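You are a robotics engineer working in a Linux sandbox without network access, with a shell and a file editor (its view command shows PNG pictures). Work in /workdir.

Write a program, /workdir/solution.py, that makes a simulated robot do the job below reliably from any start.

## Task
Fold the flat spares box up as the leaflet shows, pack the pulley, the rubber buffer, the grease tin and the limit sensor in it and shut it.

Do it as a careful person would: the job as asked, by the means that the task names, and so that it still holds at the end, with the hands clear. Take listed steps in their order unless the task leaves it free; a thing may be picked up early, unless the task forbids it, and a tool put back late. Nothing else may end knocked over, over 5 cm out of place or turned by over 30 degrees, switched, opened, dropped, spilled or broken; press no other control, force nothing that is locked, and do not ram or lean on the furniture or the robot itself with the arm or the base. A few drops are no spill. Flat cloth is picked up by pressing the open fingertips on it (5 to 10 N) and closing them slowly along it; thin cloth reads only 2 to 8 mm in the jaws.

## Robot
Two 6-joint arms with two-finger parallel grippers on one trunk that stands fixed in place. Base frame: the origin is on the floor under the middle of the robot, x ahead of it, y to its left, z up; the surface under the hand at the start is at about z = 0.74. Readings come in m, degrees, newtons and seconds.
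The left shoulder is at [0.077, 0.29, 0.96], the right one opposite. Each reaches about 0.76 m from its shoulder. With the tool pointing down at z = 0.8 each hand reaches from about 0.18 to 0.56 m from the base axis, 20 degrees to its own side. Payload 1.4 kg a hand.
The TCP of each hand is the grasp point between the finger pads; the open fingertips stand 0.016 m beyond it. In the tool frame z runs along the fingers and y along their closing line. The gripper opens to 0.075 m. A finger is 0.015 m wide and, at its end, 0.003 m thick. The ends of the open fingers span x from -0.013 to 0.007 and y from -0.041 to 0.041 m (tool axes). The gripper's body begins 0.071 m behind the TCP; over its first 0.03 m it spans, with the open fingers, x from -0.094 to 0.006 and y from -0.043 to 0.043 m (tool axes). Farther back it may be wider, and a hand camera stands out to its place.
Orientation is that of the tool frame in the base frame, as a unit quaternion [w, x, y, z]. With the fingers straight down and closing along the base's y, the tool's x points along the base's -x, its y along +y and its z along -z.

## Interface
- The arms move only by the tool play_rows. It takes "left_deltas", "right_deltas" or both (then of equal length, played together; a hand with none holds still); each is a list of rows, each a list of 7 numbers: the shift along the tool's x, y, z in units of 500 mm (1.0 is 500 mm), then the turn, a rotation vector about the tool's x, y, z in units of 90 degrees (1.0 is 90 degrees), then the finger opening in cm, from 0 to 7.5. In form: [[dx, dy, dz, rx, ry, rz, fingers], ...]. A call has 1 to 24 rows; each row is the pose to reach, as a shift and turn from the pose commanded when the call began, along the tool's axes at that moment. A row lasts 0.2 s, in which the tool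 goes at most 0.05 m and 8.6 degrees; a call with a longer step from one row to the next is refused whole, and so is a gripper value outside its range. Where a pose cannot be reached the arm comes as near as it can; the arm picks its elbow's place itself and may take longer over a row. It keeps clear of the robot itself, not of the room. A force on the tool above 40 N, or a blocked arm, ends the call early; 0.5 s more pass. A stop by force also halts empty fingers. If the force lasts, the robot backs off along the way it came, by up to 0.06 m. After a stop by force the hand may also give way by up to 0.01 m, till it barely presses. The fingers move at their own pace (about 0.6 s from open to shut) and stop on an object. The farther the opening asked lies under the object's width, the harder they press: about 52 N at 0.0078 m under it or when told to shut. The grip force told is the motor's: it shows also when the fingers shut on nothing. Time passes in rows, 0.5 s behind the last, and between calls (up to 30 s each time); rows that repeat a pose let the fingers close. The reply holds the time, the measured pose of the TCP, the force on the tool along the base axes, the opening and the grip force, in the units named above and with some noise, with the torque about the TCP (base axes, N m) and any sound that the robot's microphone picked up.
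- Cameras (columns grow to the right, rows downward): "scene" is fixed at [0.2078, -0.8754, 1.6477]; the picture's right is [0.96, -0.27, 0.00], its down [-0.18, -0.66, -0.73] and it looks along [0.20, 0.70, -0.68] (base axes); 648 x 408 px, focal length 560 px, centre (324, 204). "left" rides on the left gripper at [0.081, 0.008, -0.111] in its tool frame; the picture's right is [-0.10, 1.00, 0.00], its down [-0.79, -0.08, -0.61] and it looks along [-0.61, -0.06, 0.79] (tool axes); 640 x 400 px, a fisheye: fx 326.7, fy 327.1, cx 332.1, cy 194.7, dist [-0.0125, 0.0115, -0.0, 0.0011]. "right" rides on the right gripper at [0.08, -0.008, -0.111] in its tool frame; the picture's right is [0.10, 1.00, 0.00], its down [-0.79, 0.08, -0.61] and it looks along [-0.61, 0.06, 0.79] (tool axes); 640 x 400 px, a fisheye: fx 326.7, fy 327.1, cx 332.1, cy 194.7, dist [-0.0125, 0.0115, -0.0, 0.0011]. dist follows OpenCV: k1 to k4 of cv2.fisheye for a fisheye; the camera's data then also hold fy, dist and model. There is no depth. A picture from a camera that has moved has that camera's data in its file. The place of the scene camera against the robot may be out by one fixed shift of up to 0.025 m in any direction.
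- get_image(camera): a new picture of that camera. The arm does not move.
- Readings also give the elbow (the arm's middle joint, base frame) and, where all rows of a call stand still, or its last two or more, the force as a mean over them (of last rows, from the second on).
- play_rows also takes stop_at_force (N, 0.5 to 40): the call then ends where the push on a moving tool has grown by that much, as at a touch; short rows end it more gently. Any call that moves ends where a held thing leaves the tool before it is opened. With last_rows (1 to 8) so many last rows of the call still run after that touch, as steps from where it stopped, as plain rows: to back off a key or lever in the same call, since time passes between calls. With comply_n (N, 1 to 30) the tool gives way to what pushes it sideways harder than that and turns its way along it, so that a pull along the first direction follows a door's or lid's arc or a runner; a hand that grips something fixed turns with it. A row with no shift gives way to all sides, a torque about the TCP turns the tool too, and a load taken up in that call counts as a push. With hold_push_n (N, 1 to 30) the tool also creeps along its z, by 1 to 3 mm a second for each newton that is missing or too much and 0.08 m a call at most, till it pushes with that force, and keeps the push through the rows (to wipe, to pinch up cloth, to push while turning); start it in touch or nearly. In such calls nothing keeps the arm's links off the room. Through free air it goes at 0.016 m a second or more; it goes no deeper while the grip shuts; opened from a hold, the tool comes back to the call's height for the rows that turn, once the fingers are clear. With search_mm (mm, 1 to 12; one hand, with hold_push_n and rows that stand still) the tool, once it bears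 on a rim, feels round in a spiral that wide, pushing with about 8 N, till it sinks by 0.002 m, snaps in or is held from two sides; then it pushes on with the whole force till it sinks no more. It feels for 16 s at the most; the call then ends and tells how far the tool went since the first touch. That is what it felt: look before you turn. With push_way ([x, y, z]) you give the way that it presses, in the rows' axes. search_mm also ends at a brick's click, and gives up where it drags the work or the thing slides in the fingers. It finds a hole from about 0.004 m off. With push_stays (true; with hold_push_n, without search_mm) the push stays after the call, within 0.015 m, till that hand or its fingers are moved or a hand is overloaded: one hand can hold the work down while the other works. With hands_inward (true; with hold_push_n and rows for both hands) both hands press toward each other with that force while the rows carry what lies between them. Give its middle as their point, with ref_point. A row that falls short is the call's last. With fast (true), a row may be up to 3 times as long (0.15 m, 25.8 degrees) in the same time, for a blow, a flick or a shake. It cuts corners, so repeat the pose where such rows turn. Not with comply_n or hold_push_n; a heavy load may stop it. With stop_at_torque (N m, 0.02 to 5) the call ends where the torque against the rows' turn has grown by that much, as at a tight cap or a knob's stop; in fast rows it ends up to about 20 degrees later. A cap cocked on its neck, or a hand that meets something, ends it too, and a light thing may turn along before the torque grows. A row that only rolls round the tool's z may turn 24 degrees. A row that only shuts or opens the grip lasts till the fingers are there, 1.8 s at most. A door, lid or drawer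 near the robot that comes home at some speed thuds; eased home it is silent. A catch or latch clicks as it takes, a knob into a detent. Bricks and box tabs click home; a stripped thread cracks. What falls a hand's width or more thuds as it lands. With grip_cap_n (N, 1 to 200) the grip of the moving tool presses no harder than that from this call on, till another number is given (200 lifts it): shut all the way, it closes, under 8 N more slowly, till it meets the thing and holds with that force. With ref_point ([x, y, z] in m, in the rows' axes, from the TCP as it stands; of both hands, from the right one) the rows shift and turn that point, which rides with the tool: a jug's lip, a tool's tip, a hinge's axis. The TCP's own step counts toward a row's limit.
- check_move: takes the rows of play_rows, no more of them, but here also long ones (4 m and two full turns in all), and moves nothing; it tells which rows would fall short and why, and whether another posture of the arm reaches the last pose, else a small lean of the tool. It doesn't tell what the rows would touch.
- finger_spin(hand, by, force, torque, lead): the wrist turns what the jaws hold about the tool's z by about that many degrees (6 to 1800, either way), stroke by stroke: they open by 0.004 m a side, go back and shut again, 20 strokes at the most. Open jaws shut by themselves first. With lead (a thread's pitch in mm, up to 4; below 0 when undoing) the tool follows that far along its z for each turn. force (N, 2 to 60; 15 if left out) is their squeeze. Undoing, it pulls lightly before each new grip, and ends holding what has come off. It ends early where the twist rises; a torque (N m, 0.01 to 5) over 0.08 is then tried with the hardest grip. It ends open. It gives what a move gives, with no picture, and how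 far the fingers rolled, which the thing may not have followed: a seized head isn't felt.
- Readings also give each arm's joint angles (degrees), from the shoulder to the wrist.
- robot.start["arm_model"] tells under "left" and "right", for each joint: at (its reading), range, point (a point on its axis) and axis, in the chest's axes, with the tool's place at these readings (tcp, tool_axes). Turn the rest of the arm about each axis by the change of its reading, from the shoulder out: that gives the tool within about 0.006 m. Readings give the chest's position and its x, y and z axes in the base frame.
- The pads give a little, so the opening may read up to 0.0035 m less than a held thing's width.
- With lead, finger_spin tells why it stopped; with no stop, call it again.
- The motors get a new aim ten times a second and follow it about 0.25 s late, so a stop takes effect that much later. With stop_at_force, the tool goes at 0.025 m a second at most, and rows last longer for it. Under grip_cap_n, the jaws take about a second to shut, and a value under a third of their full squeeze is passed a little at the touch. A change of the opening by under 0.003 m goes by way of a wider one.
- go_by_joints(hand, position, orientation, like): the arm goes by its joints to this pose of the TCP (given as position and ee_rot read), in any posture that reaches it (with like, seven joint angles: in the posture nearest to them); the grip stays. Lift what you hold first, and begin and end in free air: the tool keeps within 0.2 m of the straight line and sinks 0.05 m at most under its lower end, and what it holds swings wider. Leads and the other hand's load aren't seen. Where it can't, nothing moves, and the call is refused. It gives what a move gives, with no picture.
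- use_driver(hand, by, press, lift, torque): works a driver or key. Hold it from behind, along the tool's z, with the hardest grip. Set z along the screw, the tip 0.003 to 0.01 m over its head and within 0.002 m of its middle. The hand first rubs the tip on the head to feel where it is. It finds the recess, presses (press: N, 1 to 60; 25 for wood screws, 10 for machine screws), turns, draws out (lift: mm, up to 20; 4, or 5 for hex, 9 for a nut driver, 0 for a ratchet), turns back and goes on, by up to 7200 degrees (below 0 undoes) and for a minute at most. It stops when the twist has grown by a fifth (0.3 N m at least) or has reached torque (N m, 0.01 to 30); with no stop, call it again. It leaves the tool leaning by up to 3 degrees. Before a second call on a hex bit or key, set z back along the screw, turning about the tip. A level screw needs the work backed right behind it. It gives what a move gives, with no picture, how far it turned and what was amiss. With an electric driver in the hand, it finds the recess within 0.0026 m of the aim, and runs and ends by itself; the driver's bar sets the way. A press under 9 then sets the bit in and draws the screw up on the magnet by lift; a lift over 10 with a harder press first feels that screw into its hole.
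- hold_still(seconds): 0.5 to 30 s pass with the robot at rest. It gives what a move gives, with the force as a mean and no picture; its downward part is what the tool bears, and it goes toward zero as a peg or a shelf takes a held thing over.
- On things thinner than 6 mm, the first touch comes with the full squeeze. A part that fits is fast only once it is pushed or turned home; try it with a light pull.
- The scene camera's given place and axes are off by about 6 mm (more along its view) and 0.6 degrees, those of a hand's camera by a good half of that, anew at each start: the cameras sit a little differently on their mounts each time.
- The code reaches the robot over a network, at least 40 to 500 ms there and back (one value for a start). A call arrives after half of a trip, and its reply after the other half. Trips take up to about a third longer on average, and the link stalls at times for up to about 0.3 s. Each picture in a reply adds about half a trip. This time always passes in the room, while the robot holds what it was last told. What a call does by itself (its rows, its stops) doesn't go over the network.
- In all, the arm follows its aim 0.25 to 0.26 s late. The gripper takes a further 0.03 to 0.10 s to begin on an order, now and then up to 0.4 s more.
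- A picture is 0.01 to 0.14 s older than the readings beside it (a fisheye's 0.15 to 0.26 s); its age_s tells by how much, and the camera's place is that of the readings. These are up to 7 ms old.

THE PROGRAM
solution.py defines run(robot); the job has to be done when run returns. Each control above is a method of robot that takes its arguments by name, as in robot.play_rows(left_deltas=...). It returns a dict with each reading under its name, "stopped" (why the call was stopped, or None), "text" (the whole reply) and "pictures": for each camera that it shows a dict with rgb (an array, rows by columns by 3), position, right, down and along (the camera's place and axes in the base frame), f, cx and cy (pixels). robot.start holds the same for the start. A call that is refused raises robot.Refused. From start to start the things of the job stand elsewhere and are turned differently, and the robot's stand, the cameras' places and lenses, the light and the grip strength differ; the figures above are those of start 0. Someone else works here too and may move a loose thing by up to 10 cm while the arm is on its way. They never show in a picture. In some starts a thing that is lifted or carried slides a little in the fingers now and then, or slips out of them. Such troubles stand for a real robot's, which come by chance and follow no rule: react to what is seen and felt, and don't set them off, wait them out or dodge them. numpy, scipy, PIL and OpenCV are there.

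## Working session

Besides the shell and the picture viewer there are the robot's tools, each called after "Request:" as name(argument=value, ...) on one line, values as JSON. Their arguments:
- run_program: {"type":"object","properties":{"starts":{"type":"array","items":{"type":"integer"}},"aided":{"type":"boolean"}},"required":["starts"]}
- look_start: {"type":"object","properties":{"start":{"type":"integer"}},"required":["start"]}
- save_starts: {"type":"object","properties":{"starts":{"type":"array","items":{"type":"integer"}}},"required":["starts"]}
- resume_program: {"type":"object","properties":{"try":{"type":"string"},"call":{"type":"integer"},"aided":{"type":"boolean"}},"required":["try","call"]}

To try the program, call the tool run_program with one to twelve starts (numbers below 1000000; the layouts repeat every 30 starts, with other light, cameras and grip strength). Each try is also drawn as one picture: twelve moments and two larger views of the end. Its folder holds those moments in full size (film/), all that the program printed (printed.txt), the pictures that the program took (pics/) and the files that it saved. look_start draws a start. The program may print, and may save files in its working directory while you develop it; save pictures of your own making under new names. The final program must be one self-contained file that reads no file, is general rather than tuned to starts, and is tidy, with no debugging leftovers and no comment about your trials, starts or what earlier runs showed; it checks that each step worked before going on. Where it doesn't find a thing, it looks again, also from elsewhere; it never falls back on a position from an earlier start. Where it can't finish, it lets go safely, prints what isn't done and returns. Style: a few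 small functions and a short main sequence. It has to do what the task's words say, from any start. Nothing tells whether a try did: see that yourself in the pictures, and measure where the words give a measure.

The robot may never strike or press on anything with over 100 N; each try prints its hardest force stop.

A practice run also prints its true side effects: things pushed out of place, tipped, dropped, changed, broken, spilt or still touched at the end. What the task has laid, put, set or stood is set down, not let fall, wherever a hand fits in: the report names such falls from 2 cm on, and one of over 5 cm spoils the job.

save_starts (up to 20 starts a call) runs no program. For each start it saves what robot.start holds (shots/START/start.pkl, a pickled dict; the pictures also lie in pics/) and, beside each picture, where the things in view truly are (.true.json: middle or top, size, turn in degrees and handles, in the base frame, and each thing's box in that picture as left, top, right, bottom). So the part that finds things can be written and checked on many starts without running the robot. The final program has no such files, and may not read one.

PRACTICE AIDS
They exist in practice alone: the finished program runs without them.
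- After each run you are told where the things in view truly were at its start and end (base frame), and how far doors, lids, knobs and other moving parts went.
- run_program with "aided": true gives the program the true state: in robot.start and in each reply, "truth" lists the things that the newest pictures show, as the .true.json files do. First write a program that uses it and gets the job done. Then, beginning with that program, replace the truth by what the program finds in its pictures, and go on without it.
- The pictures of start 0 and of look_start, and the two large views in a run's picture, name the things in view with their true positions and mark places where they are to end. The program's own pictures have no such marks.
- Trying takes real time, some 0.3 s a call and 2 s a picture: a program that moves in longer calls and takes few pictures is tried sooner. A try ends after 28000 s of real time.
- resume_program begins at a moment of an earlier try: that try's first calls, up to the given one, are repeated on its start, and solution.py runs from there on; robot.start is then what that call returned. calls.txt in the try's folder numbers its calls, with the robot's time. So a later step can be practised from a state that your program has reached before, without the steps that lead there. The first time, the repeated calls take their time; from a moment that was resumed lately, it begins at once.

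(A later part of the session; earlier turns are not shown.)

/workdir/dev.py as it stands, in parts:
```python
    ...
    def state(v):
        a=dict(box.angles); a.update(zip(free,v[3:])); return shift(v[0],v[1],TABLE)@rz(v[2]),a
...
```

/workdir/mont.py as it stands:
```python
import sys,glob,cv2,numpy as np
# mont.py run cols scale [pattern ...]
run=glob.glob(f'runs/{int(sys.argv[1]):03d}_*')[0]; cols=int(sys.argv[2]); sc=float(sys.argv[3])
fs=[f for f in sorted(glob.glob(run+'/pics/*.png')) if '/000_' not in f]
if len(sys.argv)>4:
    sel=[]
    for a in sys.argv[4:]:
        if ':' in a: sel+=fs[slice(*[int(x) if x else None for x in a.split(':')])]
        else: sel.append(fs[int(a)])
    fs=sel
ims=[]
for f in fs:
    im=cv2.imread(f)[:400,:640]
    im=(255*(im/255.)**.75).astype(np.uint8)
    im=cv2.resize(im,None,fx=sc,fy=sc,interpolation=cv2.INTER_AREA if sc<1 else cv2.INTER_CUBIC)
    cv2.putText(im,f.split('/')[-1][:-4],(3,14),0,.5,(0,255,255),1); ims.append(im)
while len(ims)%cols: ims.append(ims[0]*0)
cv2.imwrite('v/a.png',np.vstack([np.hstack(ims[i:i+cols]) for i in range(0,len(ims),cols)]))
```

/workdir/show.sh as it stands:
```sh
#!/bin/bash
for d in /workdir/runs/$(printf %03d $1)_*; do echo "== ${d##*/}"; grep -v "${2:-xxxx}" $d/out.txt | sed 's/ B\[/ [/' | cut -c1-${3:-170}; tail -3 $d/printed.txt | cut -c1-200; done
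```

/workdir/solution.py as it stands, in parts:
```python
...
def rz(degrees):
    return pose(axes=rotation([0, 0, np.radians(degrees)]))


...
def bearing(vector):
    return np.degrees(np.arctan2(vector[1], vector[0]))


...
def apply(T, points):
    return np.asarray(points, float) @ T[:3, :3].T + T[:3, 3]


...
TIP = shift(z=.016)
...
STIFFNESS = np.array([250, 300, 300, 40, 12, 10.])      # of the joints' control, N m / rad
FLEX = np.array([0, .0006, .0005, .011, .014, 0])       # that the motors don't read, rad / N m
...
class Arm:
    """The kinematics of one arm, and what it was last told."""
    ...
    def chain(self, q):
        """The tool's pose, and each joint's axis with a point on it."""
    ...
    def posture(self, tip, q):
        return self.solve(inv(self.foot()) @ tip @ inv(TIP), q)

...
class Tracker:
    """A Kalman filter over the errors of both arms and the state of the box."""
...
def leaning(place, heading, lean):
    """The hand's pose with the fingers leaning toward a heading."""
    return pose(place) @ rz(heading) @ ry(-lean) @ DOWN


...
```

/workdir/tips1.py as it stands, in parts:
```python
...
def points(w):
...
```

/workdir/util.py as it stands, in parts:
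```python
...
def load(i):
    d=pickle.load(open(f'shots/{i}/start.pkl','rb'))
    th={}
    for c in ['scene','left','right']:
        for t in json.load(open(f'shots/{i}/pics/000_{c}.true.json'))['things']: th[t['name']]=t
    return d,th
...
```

Request:
run_program(starts=[26,7,18,6,10,17], aided=true)

```text
start 26: the program ran to its end; ended at 260 s after 118 calls; force stops 0; side effects: none; picture: runs/058_start26/film.png
truly, at the start (base frame, m): flat spares box middle [0.351, 0.028, 0.741], turned 170.0 degrees; pulley middle [0.55, 0.185, 0.749], turned 179.0 degrees; flat spares box inside top [0.351, 0.027, 0.743], turned 170.0 degrees; rubber buffer middle [0.567, -0.119, 0.749], turned -114.0 degrees; grease tin middle [0.558, 0.03, 0.749], turned -34.0 degrees; limit sensor middle [0.595, 0.126, 0.748], turned 98.0 degrees; flat spares box back wall middle [0.333, -0.07, 0.741], turned to -0.0 degrees (shut 90.0, open 0.0); flat spares box lid middle [0.316, -0.164, 0.741], turned to 0.0 degrees (shut 90.0, open 0.0); flat spares box right lid wing middle [0.232, -0.152, 0.741], turned to 0.0 degrees (shut 90.0, open 0.0); flat spares box right back ear middle [0.24, -0.053, 0.741], turned to 0.0 degrees (shut 90.0, open 0.0); flat spares box left lid wing middle [0.399, -0.182, 0.741], turned to 0.0 degrees (shut 90.0, open 0.0); flat spares box left back ear middle [0.427, -0.086, 0.741], turned to 0.0 degrees (shut 90.0, open 0.0); flat spares box inner wall middle [0.378, 0.18, 0.741], turned to 0.0 degrees (shut 90.0, open 0.0); flat spares box wall top middle [0.373, 0.154, 0.741], turned to -0.0 degrees (shut 90.0, open 0.0); flat spares box right front ear middle [0.276, 0.146, 0.741], turned to -0.0 degrees (shut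 90.0, open 0.0); flat spares box lid flap middle [0.3, -0.253, 0.741], turned to 0.0 degrees (shut 90.0, open 0.0)
truly, at the end (base frame, m): flat spares box middle [0.341, 0.034, 0.742], turned 178.0 degrees; pulley middle [0.55, 0.185, 0.749], turned 179.0 degrees; flat spares box inside top [0.341, 0.032, 0.743], turned 178.0 degrees; rubber buffer middle [0.567, -0.119, 0.749], turned -114.0 degrees; grease tin middle [0.558, 0.03, 0.749], turned -34.0 degrees; limit sensor middle [0.595, 0.126, 0.748], turned 98.0 degrees; flat spares box lid flap middle [0.331, -0.252, 0.744], turned to 7.1 degrees (shut 90.0, open 0.0); flat spares box inner wall middle [0.346, 0.187, 0.747], turned to 5.9 degrees (shut 90.0, open 0.0); flat spares box lid middle [0.334, -0.162, 0.741], turned to 0.0 degrees (shut 90.0, open 0.0); flat spares box wall top middle [0.345, 0.161, 0.742], turned to 5.4 degrees (shut 90.0, open 0.0); flat spares box right lid wing middle [0.249, -0.162, 0.742], turned to 0.5 degrees (shut 90.0, open 0.0); flat spares box front wall middle [0.344, 0.134, 0.741], turned to 0.0 degrees (shut 90.0, open 0.0); flat spares box right front ear middle [0.25, 0.139, 0.745], turned to 0.0 degrees (shut 90.0, open 0.0); flat spares box left lid wing middle [0.419, -0.167, 0.742], turned to 2.2 degrees (shut 90.0, open 0.0); white guide roller middle [0.375, 0.39, 0.746], turned -90.0 degrees; flat spares box left front ear middle [0.439, 0.133, 0.743], turned to 0.0 degrees (shut 90.0, open 0.0)
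truly, parts that move: flat spares box back wall turns from 90 (shut) to 0 (open) degrees: -0 at the start, -0.2 to 0.3 on the way, -0.1 at the end; flat spares box lid turns from 90 (shut) to 0 (open) degrees: 0 at the start, -0.2 to 0.2 on the way, 0 at the end; flat spares box right lid wing turns from 90 (shut) to 0 (open) degrees: 0 at the start, 0 to 1.1 on the way, 0.5 at the end; flat spares box right back ear turns from 90 (shut) to 0 (open) degrees: 0 at the start, 0 to 0.2 on the way, 0.1 at the end; flat spares box left lid wing turns from 90 (shut) to 0 (open) degrees: 0 at the start, 0 to 2.2 on the way, 2.2 at the end; flat spares box left back ear turns from 90 (shut) to 0 (open) degrees: 0 at the start, 0 to 0.1 on the way, 0.1 at the end; flat spares box inner wall turns from 90 (shut) to 0 (open) degrees: 0 at the start, 0 to 24.5 on the way, 5.9 at the end; flat spares box wall top turns from 90 (shut) to 0 (open) degrees: -0 at the start, -0 to 22.4 on the way, 5.4 at the end

start 7: the program crashed; ended at 266 s after 109 calls; force stops 1, the hardest at 40 N; side effects: spares box lid is still touched; picture: runs/058_start7/film.png
truly, at the start (base frame, m): flat spares box middle [0.352, 0.1, 0.741], turned 174.0 degrees; pulley middle [0.607, 0.163, 0.749], turned -166.0 degrees; flat spares box inside top [0.352, 0.099, 0.743], turned 174.0 degrees; rubber buffer middle [0.526, 0.173, 0.749], turned -25.0 degrees; grease tin middle [0.549, -0.06, 0.749], turned 99.0 degrees; limit sensor middle [0.546, -0.153, 0.748], turned -179.0 degrees; flat spares box front wall middle [0.362, 0.2, 0.741], turned to -0.0 degrees (shut 90.0, open 0.0); flat spares box wall top middle [0.365, 0.227, 0.741], turned to -0.0 degrees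 (shut 90.0, open 0.0); flat spares box inner wall middle [0.367, 0.253, 0.741], turned to 0.0 degrees (shut 90.0, open 0.0); flat spares box left front ear middle [0.457, 0.193, 0.741], turned to -0.0 degrees (shut 90.0, open 0.0); flat spares box right front ear middle [0.268, 0.212, 0.741], turned to -0.0 degrees (shut 90.0, open 0.0); flat spares box left side middle [0.446, 0.091, 0.741], turned to -0.0 degrees (shut 90.0, open 0.0); flat spares box right side middle [0.257, 0.11, 0.741], turned to -0.0 degrees (shut 90.0, open 0.0); white guide roller middle [0.375, 0.39, 0.746], turned -90.0 degrees; white guide roller middle [0.45, 0.39, 0.746], turned -90.0 degrees; flat spares box back wall middle [0.342, 0.0, 0.741], turned to -0.0 degrees (shut 90.0, open 0.0)
truly, at the end (base frame, m): flat spares box middle [0.338, 0.033, 0.742], turned -180.0 degrees; pulley middle [0.607, 0.163, 0.749], turned -166.0 degrees; flat spares box inside top [0.338, 0.031, 0.743], turned -180.0 degrees; rubber buffer middle [0.526, 0.173, 0.749], turned -25.0 degrees; grease tin middle [0.549, -0.06, 0.749], turned 99.0 degrees; limit sensor middle [0.546, -0.153, 0.748], turned -179.0 degrees; flat spares box back wall middle [0.338, -0.067, 0.742], turned to -0.1 degrees (shut 90.0, open 0.0); flat spares box lid middle [0.338, -0.162, 0.741], turned to 0.1 degrees (shut 90.0, open 0.0); flat spares box lid flap middle [0.338, -0.252, 0.745], turned to 9.6 degrees (shut 90.0, open 0.0); flat spares box right lid wing middle [0.253, -0.165, 0.742], turned to 2.9 degrees (shut 90.0, open 0.0); flat spares box right back ear middle [0.244, -0.067, 0.746], turned to 0.1 degrees (shut 90.0, open 0.0); flat spares box left lid wing middle [0.423, -0.165, 0.745], turned to 10.6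 degrees (shut 90.0, open 0.0); flat spares box left back ear middle [0.433, -0.067, 0.746], turned to 0.1 degrees (shut 90.0, open 0.0); flat spares box right side middle [0.244, 0.033, 0.746], turned to 11.0 degrees (shut 90.0, open 0.0); flat spares box left side middle [0.433, 0.033, 0.746], turned to 9.9 degrees (shut 90.0, open 0.0); flat spares box front wall middle [0.338, 0.133, 0.742], turned to -0.0 degrees (shut 90.0, open 0.0)
truly, parts that move: flat spares box front wall turns from 90 (shut) to 0 (open) degrees: -0 at the start, -0.2 to 0.1 on the way, -0 at the end; flat spares box wall top turns from 90 (shut) to 0 (open) degrees: -0 at the start, -0 to 24.7 on the way, 5.5 at the end; flat spares box inner wall turns from 90 (shut) to 0 (open) degrees: 0 at the start, -1 to 15.3 on the way, 0.5 at the end; flat spares box left front ear turns from 90 (shut) to 0 (open) degrees: -0 at the start, -0 to 0.3 on the way, 0.2 at the end; flat spares box right front ear turns from 90 (shut) to 0 (open) degrees: -0 at the start, -0 to 0.2 on the way, 0.2 at the end; flat spares box left side turns from 90 (shut) to 0 (open) degrees: -0 at the start, -0 to 30.9 on the way, 9.9 at the end; flat spares box right side turns from 90 (shut) to 0 (open) degrees: -0 at the start, -0 to 31.7 on the way, 11 at the end; flat spares box back wall turns from 90 (shut) to 0 (open) degrees: -0 at the start, -0.2 to 0.3 on the way, -0.1 at the end
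Traceback (most recent call last):
  File "solution.py", line 1504, in run
    def run(robot): D.tries=1; dev(robot,steps=[survey,place_blank,test])
                               ~~~^^^^^^^^^^^^^^^^^^^^^^^^^^^^^^^^^^^^^^^
  File "solution.py", line 1484, in dev
    let_go(bot)
    ~~~~~~^^^^^
  File "solution.py", line 1299, in let_go
    bot.move({arm: [Way(arm.way.tip, arm.width + .01, rows=3), raised(Way(arm.way.tip, arm.width + .01), .06)]
    ~~~~~~~~^^^^^^^^^^^^^^^^^^^^^^^^^^^^^^^^^^^^^^^^^^^^^^^^^^^^^^^^^^^^^^^^^^^^^^^^^^^^^^^^^^^^^^^^^^^^^^^^^^
  File "solution.py", line 1433, in dmove
    r=_move(s,plans,*a,**kw); c=caller(); Bi=inv(s.box.pose)
  File "solution.py", line 655, in move
    raise Mishap('a move was stopped')
<run_path>.Mishap: a move was stopped

start 18: the program ran to its end; ended at 272 s after 126 calls; force stops 0; side effects: none; picture: runs/058_start18/film.png
truly, at the start (base frame, m): flat spares box middle [0.36, 0.019, 0.741], turned -175.0 degrees; pulley middle [0.601, 0.005, 0.749], turned 83.0 degrees; flat spares box inside top [0.36, 0.018, 0.743], turned -175.0 degrees; rubber buffer middle [0.531, 0.125, 0.749], turned -149.0 degrees; grease tin middle [0.634, 0.217, 0.749], turned -13.0 degrees; limit sensor middle [0.568, -0.074, 0.748], turned 68.0 degrees; flat spares box inner wall middle [0.347, 0.173, 0.741], turned to 0.0 degrees (shut 90.0, open 0.0); flat spares box wall top middle [0.349, 0.146, 0.741], turned to -0.0 degrees (shut 90.0, open 0.0); flat spares box front wall middle [0.351, 0.119, 0.741], turned to -0.0 degrees (shut 90.0, open 0.0); flat spares box back wall middle [0.369, -0.081, 0.741], turned to -0.0 degrees (shut 90.0, open 0.0); flat spares box right back ear middle [0.274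, -0.088, 0.741], turned to 0.0 degrees (shut 90.0, open 0.0); flat spares box left front ear middle [0.446, 0.13, 0.741], turned to -0.0 degrees (shut 90.0, open 0.0); flat spares box right side middle [0.265, 0.011, 0.741], turned to -0.0 degrees (shut 90.0, open 0.0); flat spares box right front ear middle [0.257, 0.113, 0.741], turned to -0.0 degrees (shut 90.0, open 0.0); flat spares box lid middle [0.377, -0.175, 0.741], turned to 0.0 degrees (shut 90.0, open 0.0); flat spares box right lid wing middle [0.292, -0.185, 0.741], turned to 0.0 degrees (shut 90.0, open 0.0)
truly, at the end (base frame, m): flat spares box middle [0.374, 0.024, 0.742], turned -179.0 degrees; pulley middle [0.601, 0.005, 0.749], turned 83.0 degrees; flat spares box inside top [0.374, 0.022, 0.743], turned -179.0 degrees; rubber buffer middle [0.528, 0.13, 0.749], turned -149.0 degrees; grease tin middle [0.634, 0.217, 0.749], turned -13.0 degrees; limit sensor middle [0.568, -0.074, 0.748], turned 68.0 degrees; flat spares box right lid wing middle [0.291, -0.176, 0.744], turned to 6.5 degrees (shut 90.0, open 0.0); flat spares box lid flap middle [0.377, -0.262, 0.745], turned to 9.2 degrees (shut 90.0, open 0.0); flat spares box inner wall middle [0.372, 0.177, 0.747], turned to 10.8 degrees (shut 90.0, open 0.0); flat spares box lid middle [0.376, -0.172, 0.741], turned to 0.0 degrees (shut 90.0, open 0.0); flat spares box wall top middle [0.372, 0.151, 0.742], turned to 1.4 degrees (shut 90.0, open 0.0); flat spares box right front ear middle [0.278, 0.125, 0.745], turned to 0.0 degrees (shut 90.0, open 0.0); flat spares box front wall middle [0.373, 0.124, 0.741], turned to -0.0 degrees (shut 90.0, open 0.0); orange bridge bar middle [0.35, 0.38, 0.744], turned 0.0 degrees; white guide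 roller middle [0.425, 0.34, 0.746], turned -90.0 degrees; flat spares box right back ear middle [0.28, -0.077, 0.745], turned to 0.1 degrees (shut 90.0, open 0.0)
truly, parts that move: flat spares box inner wall turns from 90 (shut) to 0 (open) degrees: 0 at the start, -0.1 to 33.2 on the way, 10.8 at the end; flat spares box wall top turns from 90 (shut) to 0 (open) degrees: -0 at the start, -0 to 15.1 on the way, 1.4 at the end; flat spares box front wall turns from 90 (shut) to 0 (open) degrees: -0 at the start, -0.1 to -0 on the way, -0 at the end; flat spares box back wall turns from 90 (shut) to 0 (open) degrees: -0 at the start, -0.2 to 0.2 on the way, -0 at the end; flat spares box right back ear turns from 90 (shut) to 0 (open) degrees: 0 at the start, 0 to 0.1 on the way, 0.1 at the end; flat spares box left front ear turns from 90 (shut) to 0 (open) degrees: -0 at the start, -0 to -0 on the way, 0 at the end; flat spares box right side turns from 90 (shut) to 0 (open) degrees: -0 at the start, -0 to 28.6 on the way, 7.8 at the end; flat spares box right front ear turns from 90 (shut) to 0 (open) degrees: -0 at the start, -0 to -0 on the way, 0 at the end

start 6: the program ran to its end; ended at 88 s after 50 calls; force stops 0; side effects: none; picture: runs/058_start6/film.png
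truly, at the start (base frame, m): flat spares box middle [0.37, 0.004, 0.741], turned 153.0 degrees; pulley middle [0.521, -0.093, 0.749], turned 123.0 degrees; flat spares box inside top [0.37, 0.003, 0.743], turned 153.0 degrees; rubber buffer middle [0.598, 0.277, 0.749], turned 1.0 degrees; grease tin middle [0.638, -0.035, 0.749], turned 61.0 degrees; limit sensor middle [0.584, 0.101, 0.748], turned 61.0 degrees; flat spares box back wall middle [0.325, -0.085, 0.741], turned to -0.0 degrees (shut 90.0, open 0.0); flat spares box lid middle [0.282, -0.17, 0.741], turned to -0.0 degrees (shut 90.0, open 0.0); flat spares box left lid wing middle [0.357, -0.211, 0.741], turned to 0.0 degrees (shut 90.0, open 0.0); flat spares box left back ear middle [0.41, -0.128, 0.741], turned to 0.0 degrees (shut 90.0, open 0.0); flat spares box right lid wing middle [0.205, -0.135, 0.741], turned to 0.0 degrees (shut 90.0, open 0.0); flat spares box right back ear middle [0.241, -0.042, 0.741], turned to 0.0 degrees (shut 90.0, open 0.0); flat spares box lid flap middle [0.242, -0.251, 0.741], turned to 0.0 degrees (shut 90.0, open 0.0); flat spares box left side middle [0.455, -0.039, 0.741], turned to -0.0 degrees (shut 90.0, open 0.0); flat spares box right front ear middle [0.331, 0.138, 0.741], turned to -0.0 degrees (shut 90.0, open 0.0); flat spares box right side middle [0.285, 0.047, 0.741], turned to -0.0 degrees (shut 90.0, open 0.0)
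truly, at the end (base frame, m): flat spares box middle [0.374, 0.037, 0.742], turned 175.0 degrees; pulley middle [0.546, -0.093, 0.749], turned 122.0 degrees; flat spares box inside top [0.374, 0.035, 0.743], turned 175.0 degrees; rubber buffer middle [0.598, 0.277, 0.749], turned 1.0 degrees; grease tin middle [0.638, -0.035, 0.749], turned 61.0 degrees; limit sensor middle [0.584, 0.101, 0.748], turned 61.0 degrees; flat spares box lid flap middle [0.349, -0.248, 0.742], turned to 0.0 degrees (shut 90.0, open 0.0); flat spares box lid middle [0.357, -0.158, 0.741], turned to 0.0 degrees (shut 90.0, open 0.0); flat spares box inner wall middle [0.388, 0.19, 0.742], turned to -0.0 degrees (shut 90.0, open 0.0); flat spares box right lid wing middle [0.272, -0.153, 0.742], turned to 0.4 degrees (shut 90.0, open 0.0); flat spares box right front ear middle [0.288, 0.147, 0.742], turned to 0.1 degrees (shut 90.0, open 0.0); flat spares box wall top middle [0.385, 0.163, 0.742], turned to 0.7 degrees (shut 90.0, open 0.0); flat spares box front wall middle [0.383, 0.137, 0.742], turned to -0.0 degrees (shut 90.0, open 0.0); flat spares box left lid wing middle [0.441, -0.168, 0.742], turned to 0.3 degrees (shut 90.0, open 0.0); orange bridge bar middle [0.35, 0.38, 0.744], turned 0.0 degrees; white guide roller middle [0.425, 0.34, 0.746], turned -90.0 degrees
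truly, parts that move: flat spares box back wall turns from 90 (shut) to 0 (open) degrees: -0 at the start, -0.1 to -0 on the way, -0 at the end; flat spares box lid turns from 90 (shut) to 0 (open) degrees: -0 at the start, -0 to 0.1 on the way, 0 at the end; flat spares box left lid wing turns from 90 (shut) to 0 (open) degrees: 0 at the start, 0 to 0.3 on the way, 0.3 at the end; flat spares box left back ear turns from 90 (shut) to 0 (open) degrees: 0 at the start, 0 to 0 on the way, 0 at the end; flat spares box right lid wing turns from 90 (shut) to 0 (open) degrees: 0 at the start, 0 to 0.4 on the way, 0.4 at the end; flat spares box right back ear turns from 90 (shut) to 0 (open) degrees: 0 at the start, 0 to 0 on the way, 0 at the end; flat spares box lid flap turns from 90 (shut) to 0 (open) degrees: 0 at the start, 0 to 0 on the way, 0 at the end; flat spares box left side turns from 90 (shut) to 0 (open) degrees: -0 at the start, -0 to -0 on the way, -0 at the end

start 10: the program ran to its end; ended at 39 s after 27 calls; force stops 0; side effects: none; picture: runs/058_start10/film.png
truly, at the start (base frame, m): flat spares box middle [0.342, 0.135, 0.741], turned -168.0 degrees; pulley middle [0.595, 0.299, 0.749], turned -13.0 degrees; flat spares box inside top [0.342, 0.133, 0.743], turned -168.0 degrees; rubber buffer middle [0.538, 0.063, 0.749], turned 164.0 degrees; grease tin middle [0.586, -0.035, 0.749], turned -167.0 degrees; limit sensor middle [0.593, -0.138, 0.748], turned -88.0 degrees; orange t-shirt middle [0.46, -0.608, 0.766], its own corners (two of the hem, then the upper outer ends) [[0.405, -0.631, 0.746], [0.43, -0.584, 0.742], [0.469, -0.642, 0.741], [0.458, -0.462, 0.747]], the middle of its top edge [0.499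, -0.57, 0.742], 20% lying open; flat spares box front wall middle [0.32, 0.233, 0.741], turned to -0.0 degrees (shut 90.0, open 0.0); flat spares box wall top middle [0.314, 0.259, 0.741], turned to -0.0 degrees (shut 90.0, open 0.0); flat spares box inner wall middle [0.309, 0.285, 0.741], turned to 0.0 degrees (shut 90.0, open 0.0); flat spares box left front ear middle [0.413, 0.255, 0.741], turned to -0.0 degrees (shut 90.0, open 0.0); flat spares box right front ear middle [0.227, 0.214, 0.741], turned to -0.0 degrees (shut 90.0, open 0.0); flat spares box left side middle [0.435, 0.155, 0.741], turned to -0.0 degrees (shut 90.0, open 0.0); flat spares box right side middle [0.249, 0.114, 0.741], turned to -0.0 degrees (shut 90.0, open 0.0); white guide roller middle [0.375, 0.39, 0.746], turned -90.0 degrees; flat spares box back wall middle [0.363, 0.037, 0.741], turned to -0.0 degrees (shut 90.0, open 0.0)
truly, at the end (base frame, m): flat spares box middle [0.342, 0.135, 0.741], turned -168.0 degrees; pulley middle [0.595, 0.299, 0.749], turned -13.0 degrees; flat spares box inside top [0.342, 0.133, 0.743], turned -168.0 degrees; rubber buffer middle [0.538, 0.063, 0.749], turned 164.0 degrees; grease tin middle [0.586, -0.035, 0.749], turned -167.0 degrees; limit sensor middle [0.593, -0.138, 0.748], turned -88.0 degrees; flat spares box front wall middle [0.32, 0.233, 0.741], turned to -0.0 degrees (shut 90.0, open 0.0); flat spares box wall top middle [0.314, 0.259, 0.741], turned to -0.0 degrees (shut 90.0, open 0.0); flat spares box inner wall middle [0.309, 0.285, 0.741], turned to 0.0 degrees (shut 90.0, open 0.0); flat spares box right front ear middle [0.227, 0.214, 0.741], turned to -0.0 degrees (shut 90.0, open 0.0); flat spares box left front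 ear middle [0.413, 0.255, 0.741], turned to -0.0 degrees (shut 90.0, open 0.0); flat spares box lid flap middle [0.403, -0.144, 0.741], turned to 0.0 degrees (shut 90.0, open 0.0); flat spares box right side middle [0.249, 0.114, 0.741], turned to -0.0 degrees (shut 90.0, open 0.0); flat spares box left side middle [0.435, 0.155, 0.741], turned to -0.0 degrees (shut 90.0, open 0.0); white guide roller middle [0.375, 0.39, 0.746], turned -90.0 degrees; flat spares box right lid wing middle [0.301, -0.077, 0.741], turned to 0.0 degrees (shut 90.0, open 0.0)
truly, parts that move: flat spares box front wall turns from 90 (shut) to 0 (open) degrees: -0 at the start, -0 to -0 on the way, -0 at the end; flat spares box wall top turns from 90 (shut) to 0 (open) degrees: -0 at the start, -0 to -0 on the way, -0 at the end; flat spares box inner wall turns from 90 (shut) to 0 (open) degrees: 0 at the start, 0 to 0 on the way, 0 at the end; flat spares box left front ear turns from 90 (shut) to 0 (open) degrees: -0 at the start, -0 to -0 on the way, -0 at the end; flat spares box right front ear turns from 90 (shut) to 0 (open) degrees: -0 at the start, -0 to -0 on the way, -0 at the end; flat spares box left side turns from 90 (shut) to 0 (open) degrees: -0 at the start, -0 to -0 on the way, -0 at the end; flat spares box right side turns from 90 (shut) to 0 (open) degrees: -0 at the start, -0 to -0 on the way, -0 at the end; flat spares box back wall turns from 90 (shut) to 0 (open) degrees: -0 at the start, -0 to -0 on the way, -0 at the end

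start 17: the program ran to its end; ended at 65 s after 42 calls; force stops 0; side effects: none; picture: runs/058_start17/film.png
truly, at the start (base frame, m): flat spares box middle [0.336, 0.01, 0.741], turned 165.0 degrees; pulley middle [0.525, 0.163, 0.749], turned 140.0 degrees; flat spares box inside top [0.336, 0.008, 0.743], turned 165.0 degrees; rubber buffer middle [0.537, 0.037, 0.749], turned 161.0 degrees; grease tin middle [0.576, -0.073, 0.749], turned -169.0 degrees; limit sensor middle [0.563, -0.137, 0.748], turned 100.0 degrees; flat spares box left lid wing middle [0.365, -0.204, 0.741], turned to 0.0 degrees (shut 90.0, open 0.0); flat spares box right front ear middle [0.272, 0.134, 0.741], turned to -0.0 degrees (shut 90.0, open 0.0); flat spares box front wall middle [0.363, 0.107, 0.741], turned to -0.0 degrees (shut 90.0, open 0.0); flat spares box wall top middle [0.37, 0.133, 0.741], turned to -0.0 degrees (shut 90.0, open 0.0); flat spares box lid middle [0.284, -0.178, 0.741], turned to 0.0 degrees (shut 90.0, open 0.0); flat spares box inner wall middle [0.377, 0.158, 0.741], turned to 0.0 degrees (shut 90.0, open 0.0); flat spares box left back ear middle [0.401, -0.111, 0.741], turned to 0.0 degrees (shut 90.0, open 0.0); flat spares box right side middle [0.245, 0.035, 0.741], turned to -0.0 degrees (shut 90.0, open 0.0); flat spares box back wall middle [0.31, -0.087, 0.741], turned to -0.0 degrees (shut 90.0, open 0.0); flat spares box lid flap middle [0.26, -0.265, 0.741], turned to 0.0 degrees (shut 90.0, open 0.0)
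truly, at the end (base frame, m): flat spares box middle [0.342, 0.032, 0.742], turned 176.0 degrees; pulley middle [0.525, 0.163, 0.749], turned 140.0 degrees; flat spares box inside top [0.342, 0.03, 0.743], turned 176.0 degrees; rubber buffer middle [0.537, 0.037, 0.749], turned 161.0 degrees; grease tin middle [0.576, -0.073, 0.749], turned -169.0 degrees; limit sensor middle [0.563, -0.137, 0.748], turned 100.0 degrees; flat spares box lid flap middle [0.321, -0.253, 0.742], turned to 0.0 degrees (shut 90.0, open 0.0); flat spares box inner wall middle [0.354, 0.185, 0.742], turned to -0.0 degrees (shut 90.0, open 0.0); white guide roller middle [0.375, 0.29, 0.746], turned -90.0 degrees; flat spares box lid middle [0.328, -0.163, 0.741], turned to 0.0 degrees (shut 90.0, open 0.0); orange bridge bar middle [0.3, 0.33, 0.744], turned 0.0 degrees; flat spares box wall top middle [0.352, 0.159, 0.742], turned to 0.9 degrees (shut 90.0, open 0.0); flat spares box right lid wing middle [0.243, -0.159, 0.742], turned to 0.4 degrees (shut 90.0, open 0.0); flat spares box right front ear middle [0.255, 0.141, 0.742], turned to 0.2 degrees (shut 90.0, open 0.0); flat spares box left lid wing middle [0.412, -0.172, 0.742], turned to 0.3 degrees (shut 90.0, open 0.0); flat spares box front wall middle [0.35, 0.132, 0.742], turned to -0.0 degrees (shut 90.0, open 0.0)
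truly, parts that move: flat spares box left lid wing turns from 90 (shut) to 0 (open) degrees: 0 at the start, 0 to 0.3 on the way, 0.3 at the end; flat spares box right front ear turns from 90 (shut) to 0 (open) degrees: -0 at the start, -0 to 0.2 on the way, 0.2 at the end; flat spares box front wall turns from 90 (shut) to 0 (open) degrees: -0 at the start, -0.1 to -0 on the way, -0 at the end; flat spares box wall top turns from 90 (shut) to 0 (open) degrees: -0 at the start, -0 to 0.9 on the way, 0.9 at the end; flat spares box lid turns from 90 (shut) to 0 (open) degrees: 0 at the start, 0 to 0.1 on the way, 0 at the end; flat spares box inner wall turns from 90 (shut) to 0 (open) degrees: 0 at the start, 0 to 0 on the way, -0 at the end; flat spares box left back ear turns from 90 (shut) to 0 (open) degrees: 0 at the start, 0 to 0 on the way, 0 at the end; flat spares box right side turns from 90 (shut) to 0 (open) degrees: -0 at the start, -0 to -0 on the way, -0 at the end
```

```bash
cd /workdir; ./show.sh 58 'hold_down\| do \|SAVE' 130 | sed 's/ e\[.*//; s/pry . [01]\... d.*\] //' | awk '/^[0-9]+ [A-Za-z]+=/{printf "%s ", $2; next} {print}'
```

```text
== 058_start10
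24 MISHAP not found: pulley
24 UNFINISHED not found: pulley
== 058_start17
12 gauge [3 -9 -2] {'tin': (array([-6, -9]), 0.53), 'sensor': (array([-4, -8]), 0.48), 'buffer': (array([-3, -4]), 0.45), 'pulley'
20 drag_blank l 0.98 d[-17 8 -1] 
21 drag_blank r 0.99 d[1 -1 -2] 
29 drag_blank l 0.99 d[-14 2 -1] 
30 drag_blank r 0.98 d[1 -1 -0] 
38 drag_blank l 0.99 d[-13 2 0] 
39 drag_blank r 0.98 d[1 -1 -0] 
39 MISHAP the blank could not be slid into place
39 UNFINISHED the blank could not be slid into place
== 058_start18
12 gauge [11 -2 -0] {'tin': (array([-1, -2]), 0.52), 'sensor': (array([-1, -4]), 0.49), 'buffer': (array([-1, -0]), 0.5), 'pulley'
17 pick rubber buffer left h-20 lean15 w32.8 err [3 -1]
20 carry rubber buffer True
28 drag_blank l 0.98 d[-2 6 -1]   
29 drag_blank r 0.98 d[1 -1 -2]   
inner=3(4) 41    pry inner wall lead 5.5 (10, 17) excess 4.2
inner=5(6) 48    pry inner wall lead 3.3 (6, 18) excess 17.2
FS=6(8) 61    pry far side lead 4.4 (8, 18) excess 8.4
NS=8(8) 70    pry near side lead 5.5 (10, 17) excess 0.7
Fwing=2(0) 84    pry far wing lead 3.3 (6, 18) excess 25.8
Fwing=3(2) 91    pry far wing lead 4.4 (8, 18) excess 10.8
Nwing=5(5) 100    pry near wing lead 5.5 (10, 17) excess 2.9
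Nwing=7(6) 107    pry near wing lead 3.3 (6, 18) excess 12.3
flap=0(1) 116    pry flap lead 4.4 (8, 18) excess 20.4
flap=8(9) 123    pry flap lead 5.5 (10, 17) excess 8.1
123 DONE
== 058_start26
12 gauge [3 -6 -1] {'tin': (array([-3, -2]), 0.57), 'sensor': (array([2, -6]), 0.41), 'buffer': (array([-2, -4]), 0.48), 'pulley':
20 drag_blank l 0.98 d[-7 1 -1]   
21 drag_blank r 0.98 d[-1 -1 -2]   
inner=2(3) 33    pry inner wall lead 4.4 (8, 18) excess 10.5
inner=4(6) 40    pry inner wall lead 5.5 (10, 17) excess 5.8
FS=-0(0) 53    pry far side lead 3.3 (6, 18) excess 24.7
FS=3(3) 60    pry far side lead 4.4 (8, 18) excess 10.5
NS=8(9) 69    pry near side lead 5.5 (10, 17) excess 3.0
Fwing=-1(0) 83    pry far wing lead 3.3 (6, 18) excess 22.6
Fwing=1(2) 90    pry far wing lead 4.4 (8, 18) excess 11.8
Nwing=1(1) 99    pry near wing lead 5.5 (10, 17) excess 24.9
Nwing=0(1) 106    pry near wing lead 3.3 (6, 18) excess 11.3
flap=6(7) 115    pry flap lead 4.4 (8, 18) excess 12.3
115 DONE
== 058_start6
12 gauge [-6 -10 -1] {'tin': (array([-4, -5]), 0.46), 'sensor': (array([2, -7]), 0.44), 'buffer': (array([6, -6]), 0.23), 'pulley'
17 pick pulley right h23 lean10 w32.8 err [-3 -7]
20 carry pulley True
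28 drag_blank l 0.98 d[-16 2 -2] 
29 drag_blank r 0.99 d[2 2 -2] 
37 drag_blank l 0.98 d[-13 -0 -0] 
38 drag_blank r 0.98 d[2 1 0] 
46 drag_blank l 0.97 d[-12 0 -0] 
47 drag_blank r 0.97 d[1 -0 -0] 
47 MISHAP the blank could not be slid into place
47 UNFINISHED the blank could not be slid into place
== 058_start7
12 gauge [5 -1 0] {'tin': (array([-2, -1]), 0.56), 'sensor': (array([10, 3]), 0.62), 'buffer': (array([2, -1]), 0.57), 'pulley': (
20 drag_blank l 0.98 d[-1 -5 -1] 
21 drag_blank r 0.99 d[-1 -3 -2] 
inner=-0(1) 33    pry inner wall lead 3.3 (6, 18) excess 18.4
inner=2(3) 40    pry inner wall lead 4.4 (8, 18) excess 12.5
FS=9(10) 53    pry far side lead 5.5 (10, 17) excess 3.3
NS=4(3) 62    pry near side lead 3.3 (6, 18) excess 17.0
NS=12(11) 69    pry near side lead 4.4 (8, 18) excess 7.3
Fwing=11(11) 83    pry far wing lead 5.5 (10, 17) excess 6.6
Nwing=4(3) 92    pry near wing lead 3.3 (6, 18) excess 11.1
Nwing=3(3) 99    pry near wing lead 4.4 (8, 18) excess 21.9
flap=8(10) 108    pry flap lead 5.5 (10, 17) excess 7.1
108 DONE
109   ! let_go stopped in row 2 (left hand): the force on the tool passed its limit at 40 N (the readings are from after the stop)
  File "solution.py", line 655, in move
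    raise Mishap('a move was stopped')
<run_path>.Mishap: a move was stopped
```

```bash
cd /workdir && grep "drag_blank" runs/058_start17/det.txt | head -18| cut -c1-175; grep -B7 "pry near wing lead 5.5" runs/058_start26/det.txt | cut -c1-175;  grep -B7 "pry far wing lead 5.5" runs/058_start7/det.txt | cut -c1-175; python3 mont.py 58 4 .5 0:8; ls runs | grep 058
```

```text
13 drag_blank | L [0 110 42] lag[-0 -0 0] w0.0 F[-6 2 2] want[0 0 0] | R [-1 -150 43] lag[1 0 -1] w0.0 F[0 -1 3] want[0 0 0]
14 drag_blank | L [-2 111 3] lag[2 -1 0] w0.0 F[-3 -0 15] want[0 0 13] | R [-0 -153 3] lag[0 3 -0] w0.0 F[1 2 11] want[0 0 13]
15 drag_blank | L [-11 121 1] lag[-25 13 1] w0.0 F[6 -5 12] want[0 0 13] | R [18 -140 4] lag[22 26 -1] w0.0 F[-7 -8 10] want[0 0 13]
16 drag_blank | L [-22 132 0] lag[-14 3 2] w0.0 F[7 -5 21] want[10 -5 13] | R [45 -113 4] lag[-5 -1 -1] w0.0 F[0 1 7] want[-9 -10 13]
17 drag_blank | L [-27 134 -2] lag[-9 1 4] w0.0 F[14 -5 22] want[16 -6 13] | R [44 -111 4] lag[-4 -4 -1] w0.0 F[2 1 8] want[-7 -10 13]
18 drag_blank | L [-32 135 -3] lag[-4 -0 6] w0.0 F[14 -4 25] want[19 -7 13] | R [43 -108 3] lag[-3 -6 -1] w0.0 F[-2 -3 10] want[-5 -9 13]
19 drag_blank | L [-33 135 91] lag[0 -1 1] w0.0 F[1 -0 -3] want[0 0 0] | R [44 -110 92] lag[-1 1 0] w0.0 F[0 -0 -5] want[0 0 0]
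20 drag_blank l 0.98 d[-17 8 -1]  e[2 5 2] 
21 drag_blank r 0.99 d[1 -1 -2]  e[0 5 1] 
22 drag_blank | L [-1 111 43] lag[1 -1 -0] w0.0 F[-0 -1 3] want[0 0 0] | R [1 -152 45] lag[-1 2 -3] w0.0 F[0 -1 3] want[0 0 0]
23 drag_blank | L [-2 111 2] lag[2 -1 1] w0.0 F[-1 0 11] want[0 0 13] | R [-0 -155 1] lag[0 5 2] w0.0 F[-3 -3 8] want[0 0 13]
24 drag_blank | L [-4 111 1] lag[-10 1 1] w0.0 F[6 -1 15] want[0 0 13] | R [2 -156 1] lag[14 10 2] w0.0 F[-8 -2 10] want[0 0 13]
25 drag_blank | L [-6 111 1] lag[-8 0 2] w0.0 F[4 -0 17] want[4 -0 13] | R [10 -154 1] lag[7 7 2] w0.0 F[-1 3 7] want[-6 -4 13]
26 drag_blank | L [-9 112 0] lag[-5 0 2] w0.0 F[9 1 18] want[7 -0 13] | R [15 -150 1] lag[1 4 2] w0.0 F[-5 -4 7] want[-8 -7 13]
27 drag_blank | L [-10 112 0] lag[-4 -0 3] w0.0 F[6 2 21] want[9 -1 13] | R [23 -145 1] lag[-6 -2 1] w0.0 F[2 2 5] want[-9 -8 13]
28 drag_blank | L [-8 114 90] lag[-1 -2 3] w0.0 F[-0 -0 -2] want[0 0 0] | R [25 -145 92] lag[-2 1 1] w0.0 F[-1 1 -4] want[0 0 0]
29 drag_blank l 0.99 d[-14 2 -1]  e[1 5 1] 
30 drag_blank r 0.98 d[1 -1 -0]  e[1 6 1] 
93 pry | l [-4 -148 -0] lag[1 -4 3] w0.0 F[-2 4 23] want[0 0 18] | R [-83 -234 20] lag[2 1 0] w67.0 F[0 -0 4] want[0 0 0]
94 pry | L [-5 -148 -1] lag[2 -4 4] w0.0 F[-0 5 26] want[3 -0 18] | R [-84 -238 4] lag[12 4 2] w67.3 F[-9 -0 9] want[-4 0 4]
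95 pry | L [-4 -148 -1] lag[1 -4 4] w0.0 F[-3 5 26] want[1 -0 18] | R [-86 -238 3] lag[13 5 2] w67.3 F[0 0 23] want[-2 0 17]
96 pry | l [-4 -148 -1] lag[1 -4 4] w0.0 F[-2 5 25] want[1 -0 18] | R [-87 -238 3] lag[14 4 3] w64.1 F[-2 -0 25] want[-2 0 17]
97 pry | L [-4 -148 -1] lag[1 -4 3] w0.0 F[-1 4 23] want[0 0 18] | R [-71 -239 9] lag[-1 6 4] w31.9 F[1 0 6] want[0 0 14]
98 pry | l [-4 -148 -1] lag[1 -4 3] w0.0 F[-2 4 24] want[0 0 18] | R [-85 -265 37] lag[1 -0 0] w59.7 F[5 -0 -1] want[0 0 0]
99 pry r 0.99 d[1 -1 0] Nwing=1(1)  
99    pry near wing lead 5.5 (10, 17) excess 24.9
77 pry | l [-2 -146 -1] lag[-1 -5 4] w0.0 F[-2 5 26] want[0 0 18] | R [82 -234 20] lag[0 0 0] w67.0 F[-6 -1 2] want[0 0 0]
78 pry | L [-2 -146 -1] lag[-1 -4 4] w0.0 F[-1 4 24] want[-3 -0 18] | R [76 -233 5] lag[-4 -1 1] w67.2 F[6 -1 4] want[4 0 4]
79 pry | L [-2 -146 -1] lag[-1 -4 4] w0.0 F[-1 6 25] want[-1 -0 18] | R [77 -235 3] lag[-4 1 3] w66.9 F[-2 0 18] want[2 0 17]
80 pry | l [-2 -146 -1] lag[-1 -4 4] w0.0 F[-3 7 25] want[-1 -0 18] | R [81 -234 2] lag[-8 1 3] w45.8 F[3 -0 15] want[2 0 17]
81 pry | L [-3 -147 -1] lag[-0 -4 3] w0.0 F[-1 5 25] want[0 0 18] | R [80 -237 11] lag[1 4 2] w36.1 F[3 1 4] want[0 0 14]
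82 pry | l [-3 -147 -1] lag[-0 -4 3] w0.0 F[-0 6 25] want[0 0 18] | R [85 -265 37] lag[-1 -0 -0] w60.3 F[-7 0 2] want[0 0 0]
83 pry r 0.97 d[-4 -1 -0] Fwing=11(11) e[4 -3 -1] 
83    pry far wing lead 5.5 (10, 17) excess 6.6
058_start10
058_start17
058_start18
058_start26
058_start6
058_start7
```

```bash
cd /workdir && cat > cpl.py <<'E'
import pickle,solution as S
from solution import *
st=pickle.load(open('runs/058_start26/start.pkl','rb'))
t=Tracker(); L,R=[Arm(n,st,t.state[s]) for n,s in Tracker.ARMS.items()]
def C(arm,tip,off=(0,0,0)):
    q,m=arm.posture(tip,arm.zero); T,ax,p=arm.chain(q); J=np.cross(ax,apply(T@TIP,off)-p)
    c=J.T@np.diag(1/STIFFNESS+FLEX)@J
    return c*1000,(inv(T@TIP)@np.c_[p,np.ones(6)].T)[:3].T*1000
np.set_printoptions(formatter={'float':lambda v:f'{v:.2f}'})
if __name__=='__main__':
  for arm,pl in((L,(.35,.14)),(R,(.35,-.12))):
    for lean in (-10,0,8,15):
        c,p=C(arm,leaning((*pl,.742),bearing(np.array(pl)-arm.points[0][:2]),lean)@rz(bearing(np.array(pl)-arm.points[0][:2])))
        K=inv(c); print(arm.name,lean,'C',c[0,0].round(2),c[1,1].round(2),c[2,2].round(2),'Cxz,Cyz',c[:2,2],'dN per lateral N when z is held',-c[:2,2]/c[2,2])
  print(p)
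E
python3 cpl.py; python3 - <<'E'
import glob,cv2,numpy as np
fs=sorted(glob.glob('/workdir/runs/058_start10/pics/*left.png'))[1:9]
ims=[cv2.resize(cv2.imread(f),None,fx=.5,fy=.5,interpolation=cv2.INTER_AREA) for f in fs]
cv2.imwrite('/workdir/v/a.png',np.vstack([np.hstack(ims[:4]),np.hstack(ims[4:])]))
E
```

```text
left -10 C 3.08 3.76 0.71 Cxz,Cyz [-0.39 -0.13] dN per lateral N when z is held [0.55 0.19]
left 0 C 3.35 3.77 0.55 Cxz,Cyz [-0.02 -0.36] dN per lateral N when z is held [0.03 0.66]
left 8 C 3.47 3.74 0.53 Cxz,Cyz [0.31 -0.56] dN per lateral N when z is held [-0.59 1.05]
left 15 C 3.52 3.7 0.59 Cxz,Cyz [0.60 -0.72] dN per lateral N when z is held [-1.02 1.22]
right -10 C 3.1 3.76 0.74 Cxz,Cyz [-0.39 0.15] dN per lateral N when z is held [0.53 -0.20]
right 0 C 3.36 3.77 0.59 Cxz,Cyz [-0.03 0.40] dN per lateral N when z is held [0.05 -0.68]
right 8 C 3.49 3.74 0.57 Cxz,Cyz [0.29 0.61] dN per lateral N when z is held [-0.50 -1.07]
right 15 C 3.54 3.69 0.63 Cxz,Cyz [0.57 0.79] dN per lateral N when z is held [-0.90 -1.25]
[[241.20 -149.71 -259.31]
 [215.11 -135.11 -293.65]
 [54.86 -46.23 -483.71]
 [-43.35 1.19 -256.32]
 [-78.89 18.58 -182.34]
 [-44.02 0.00 -147.03]]
```

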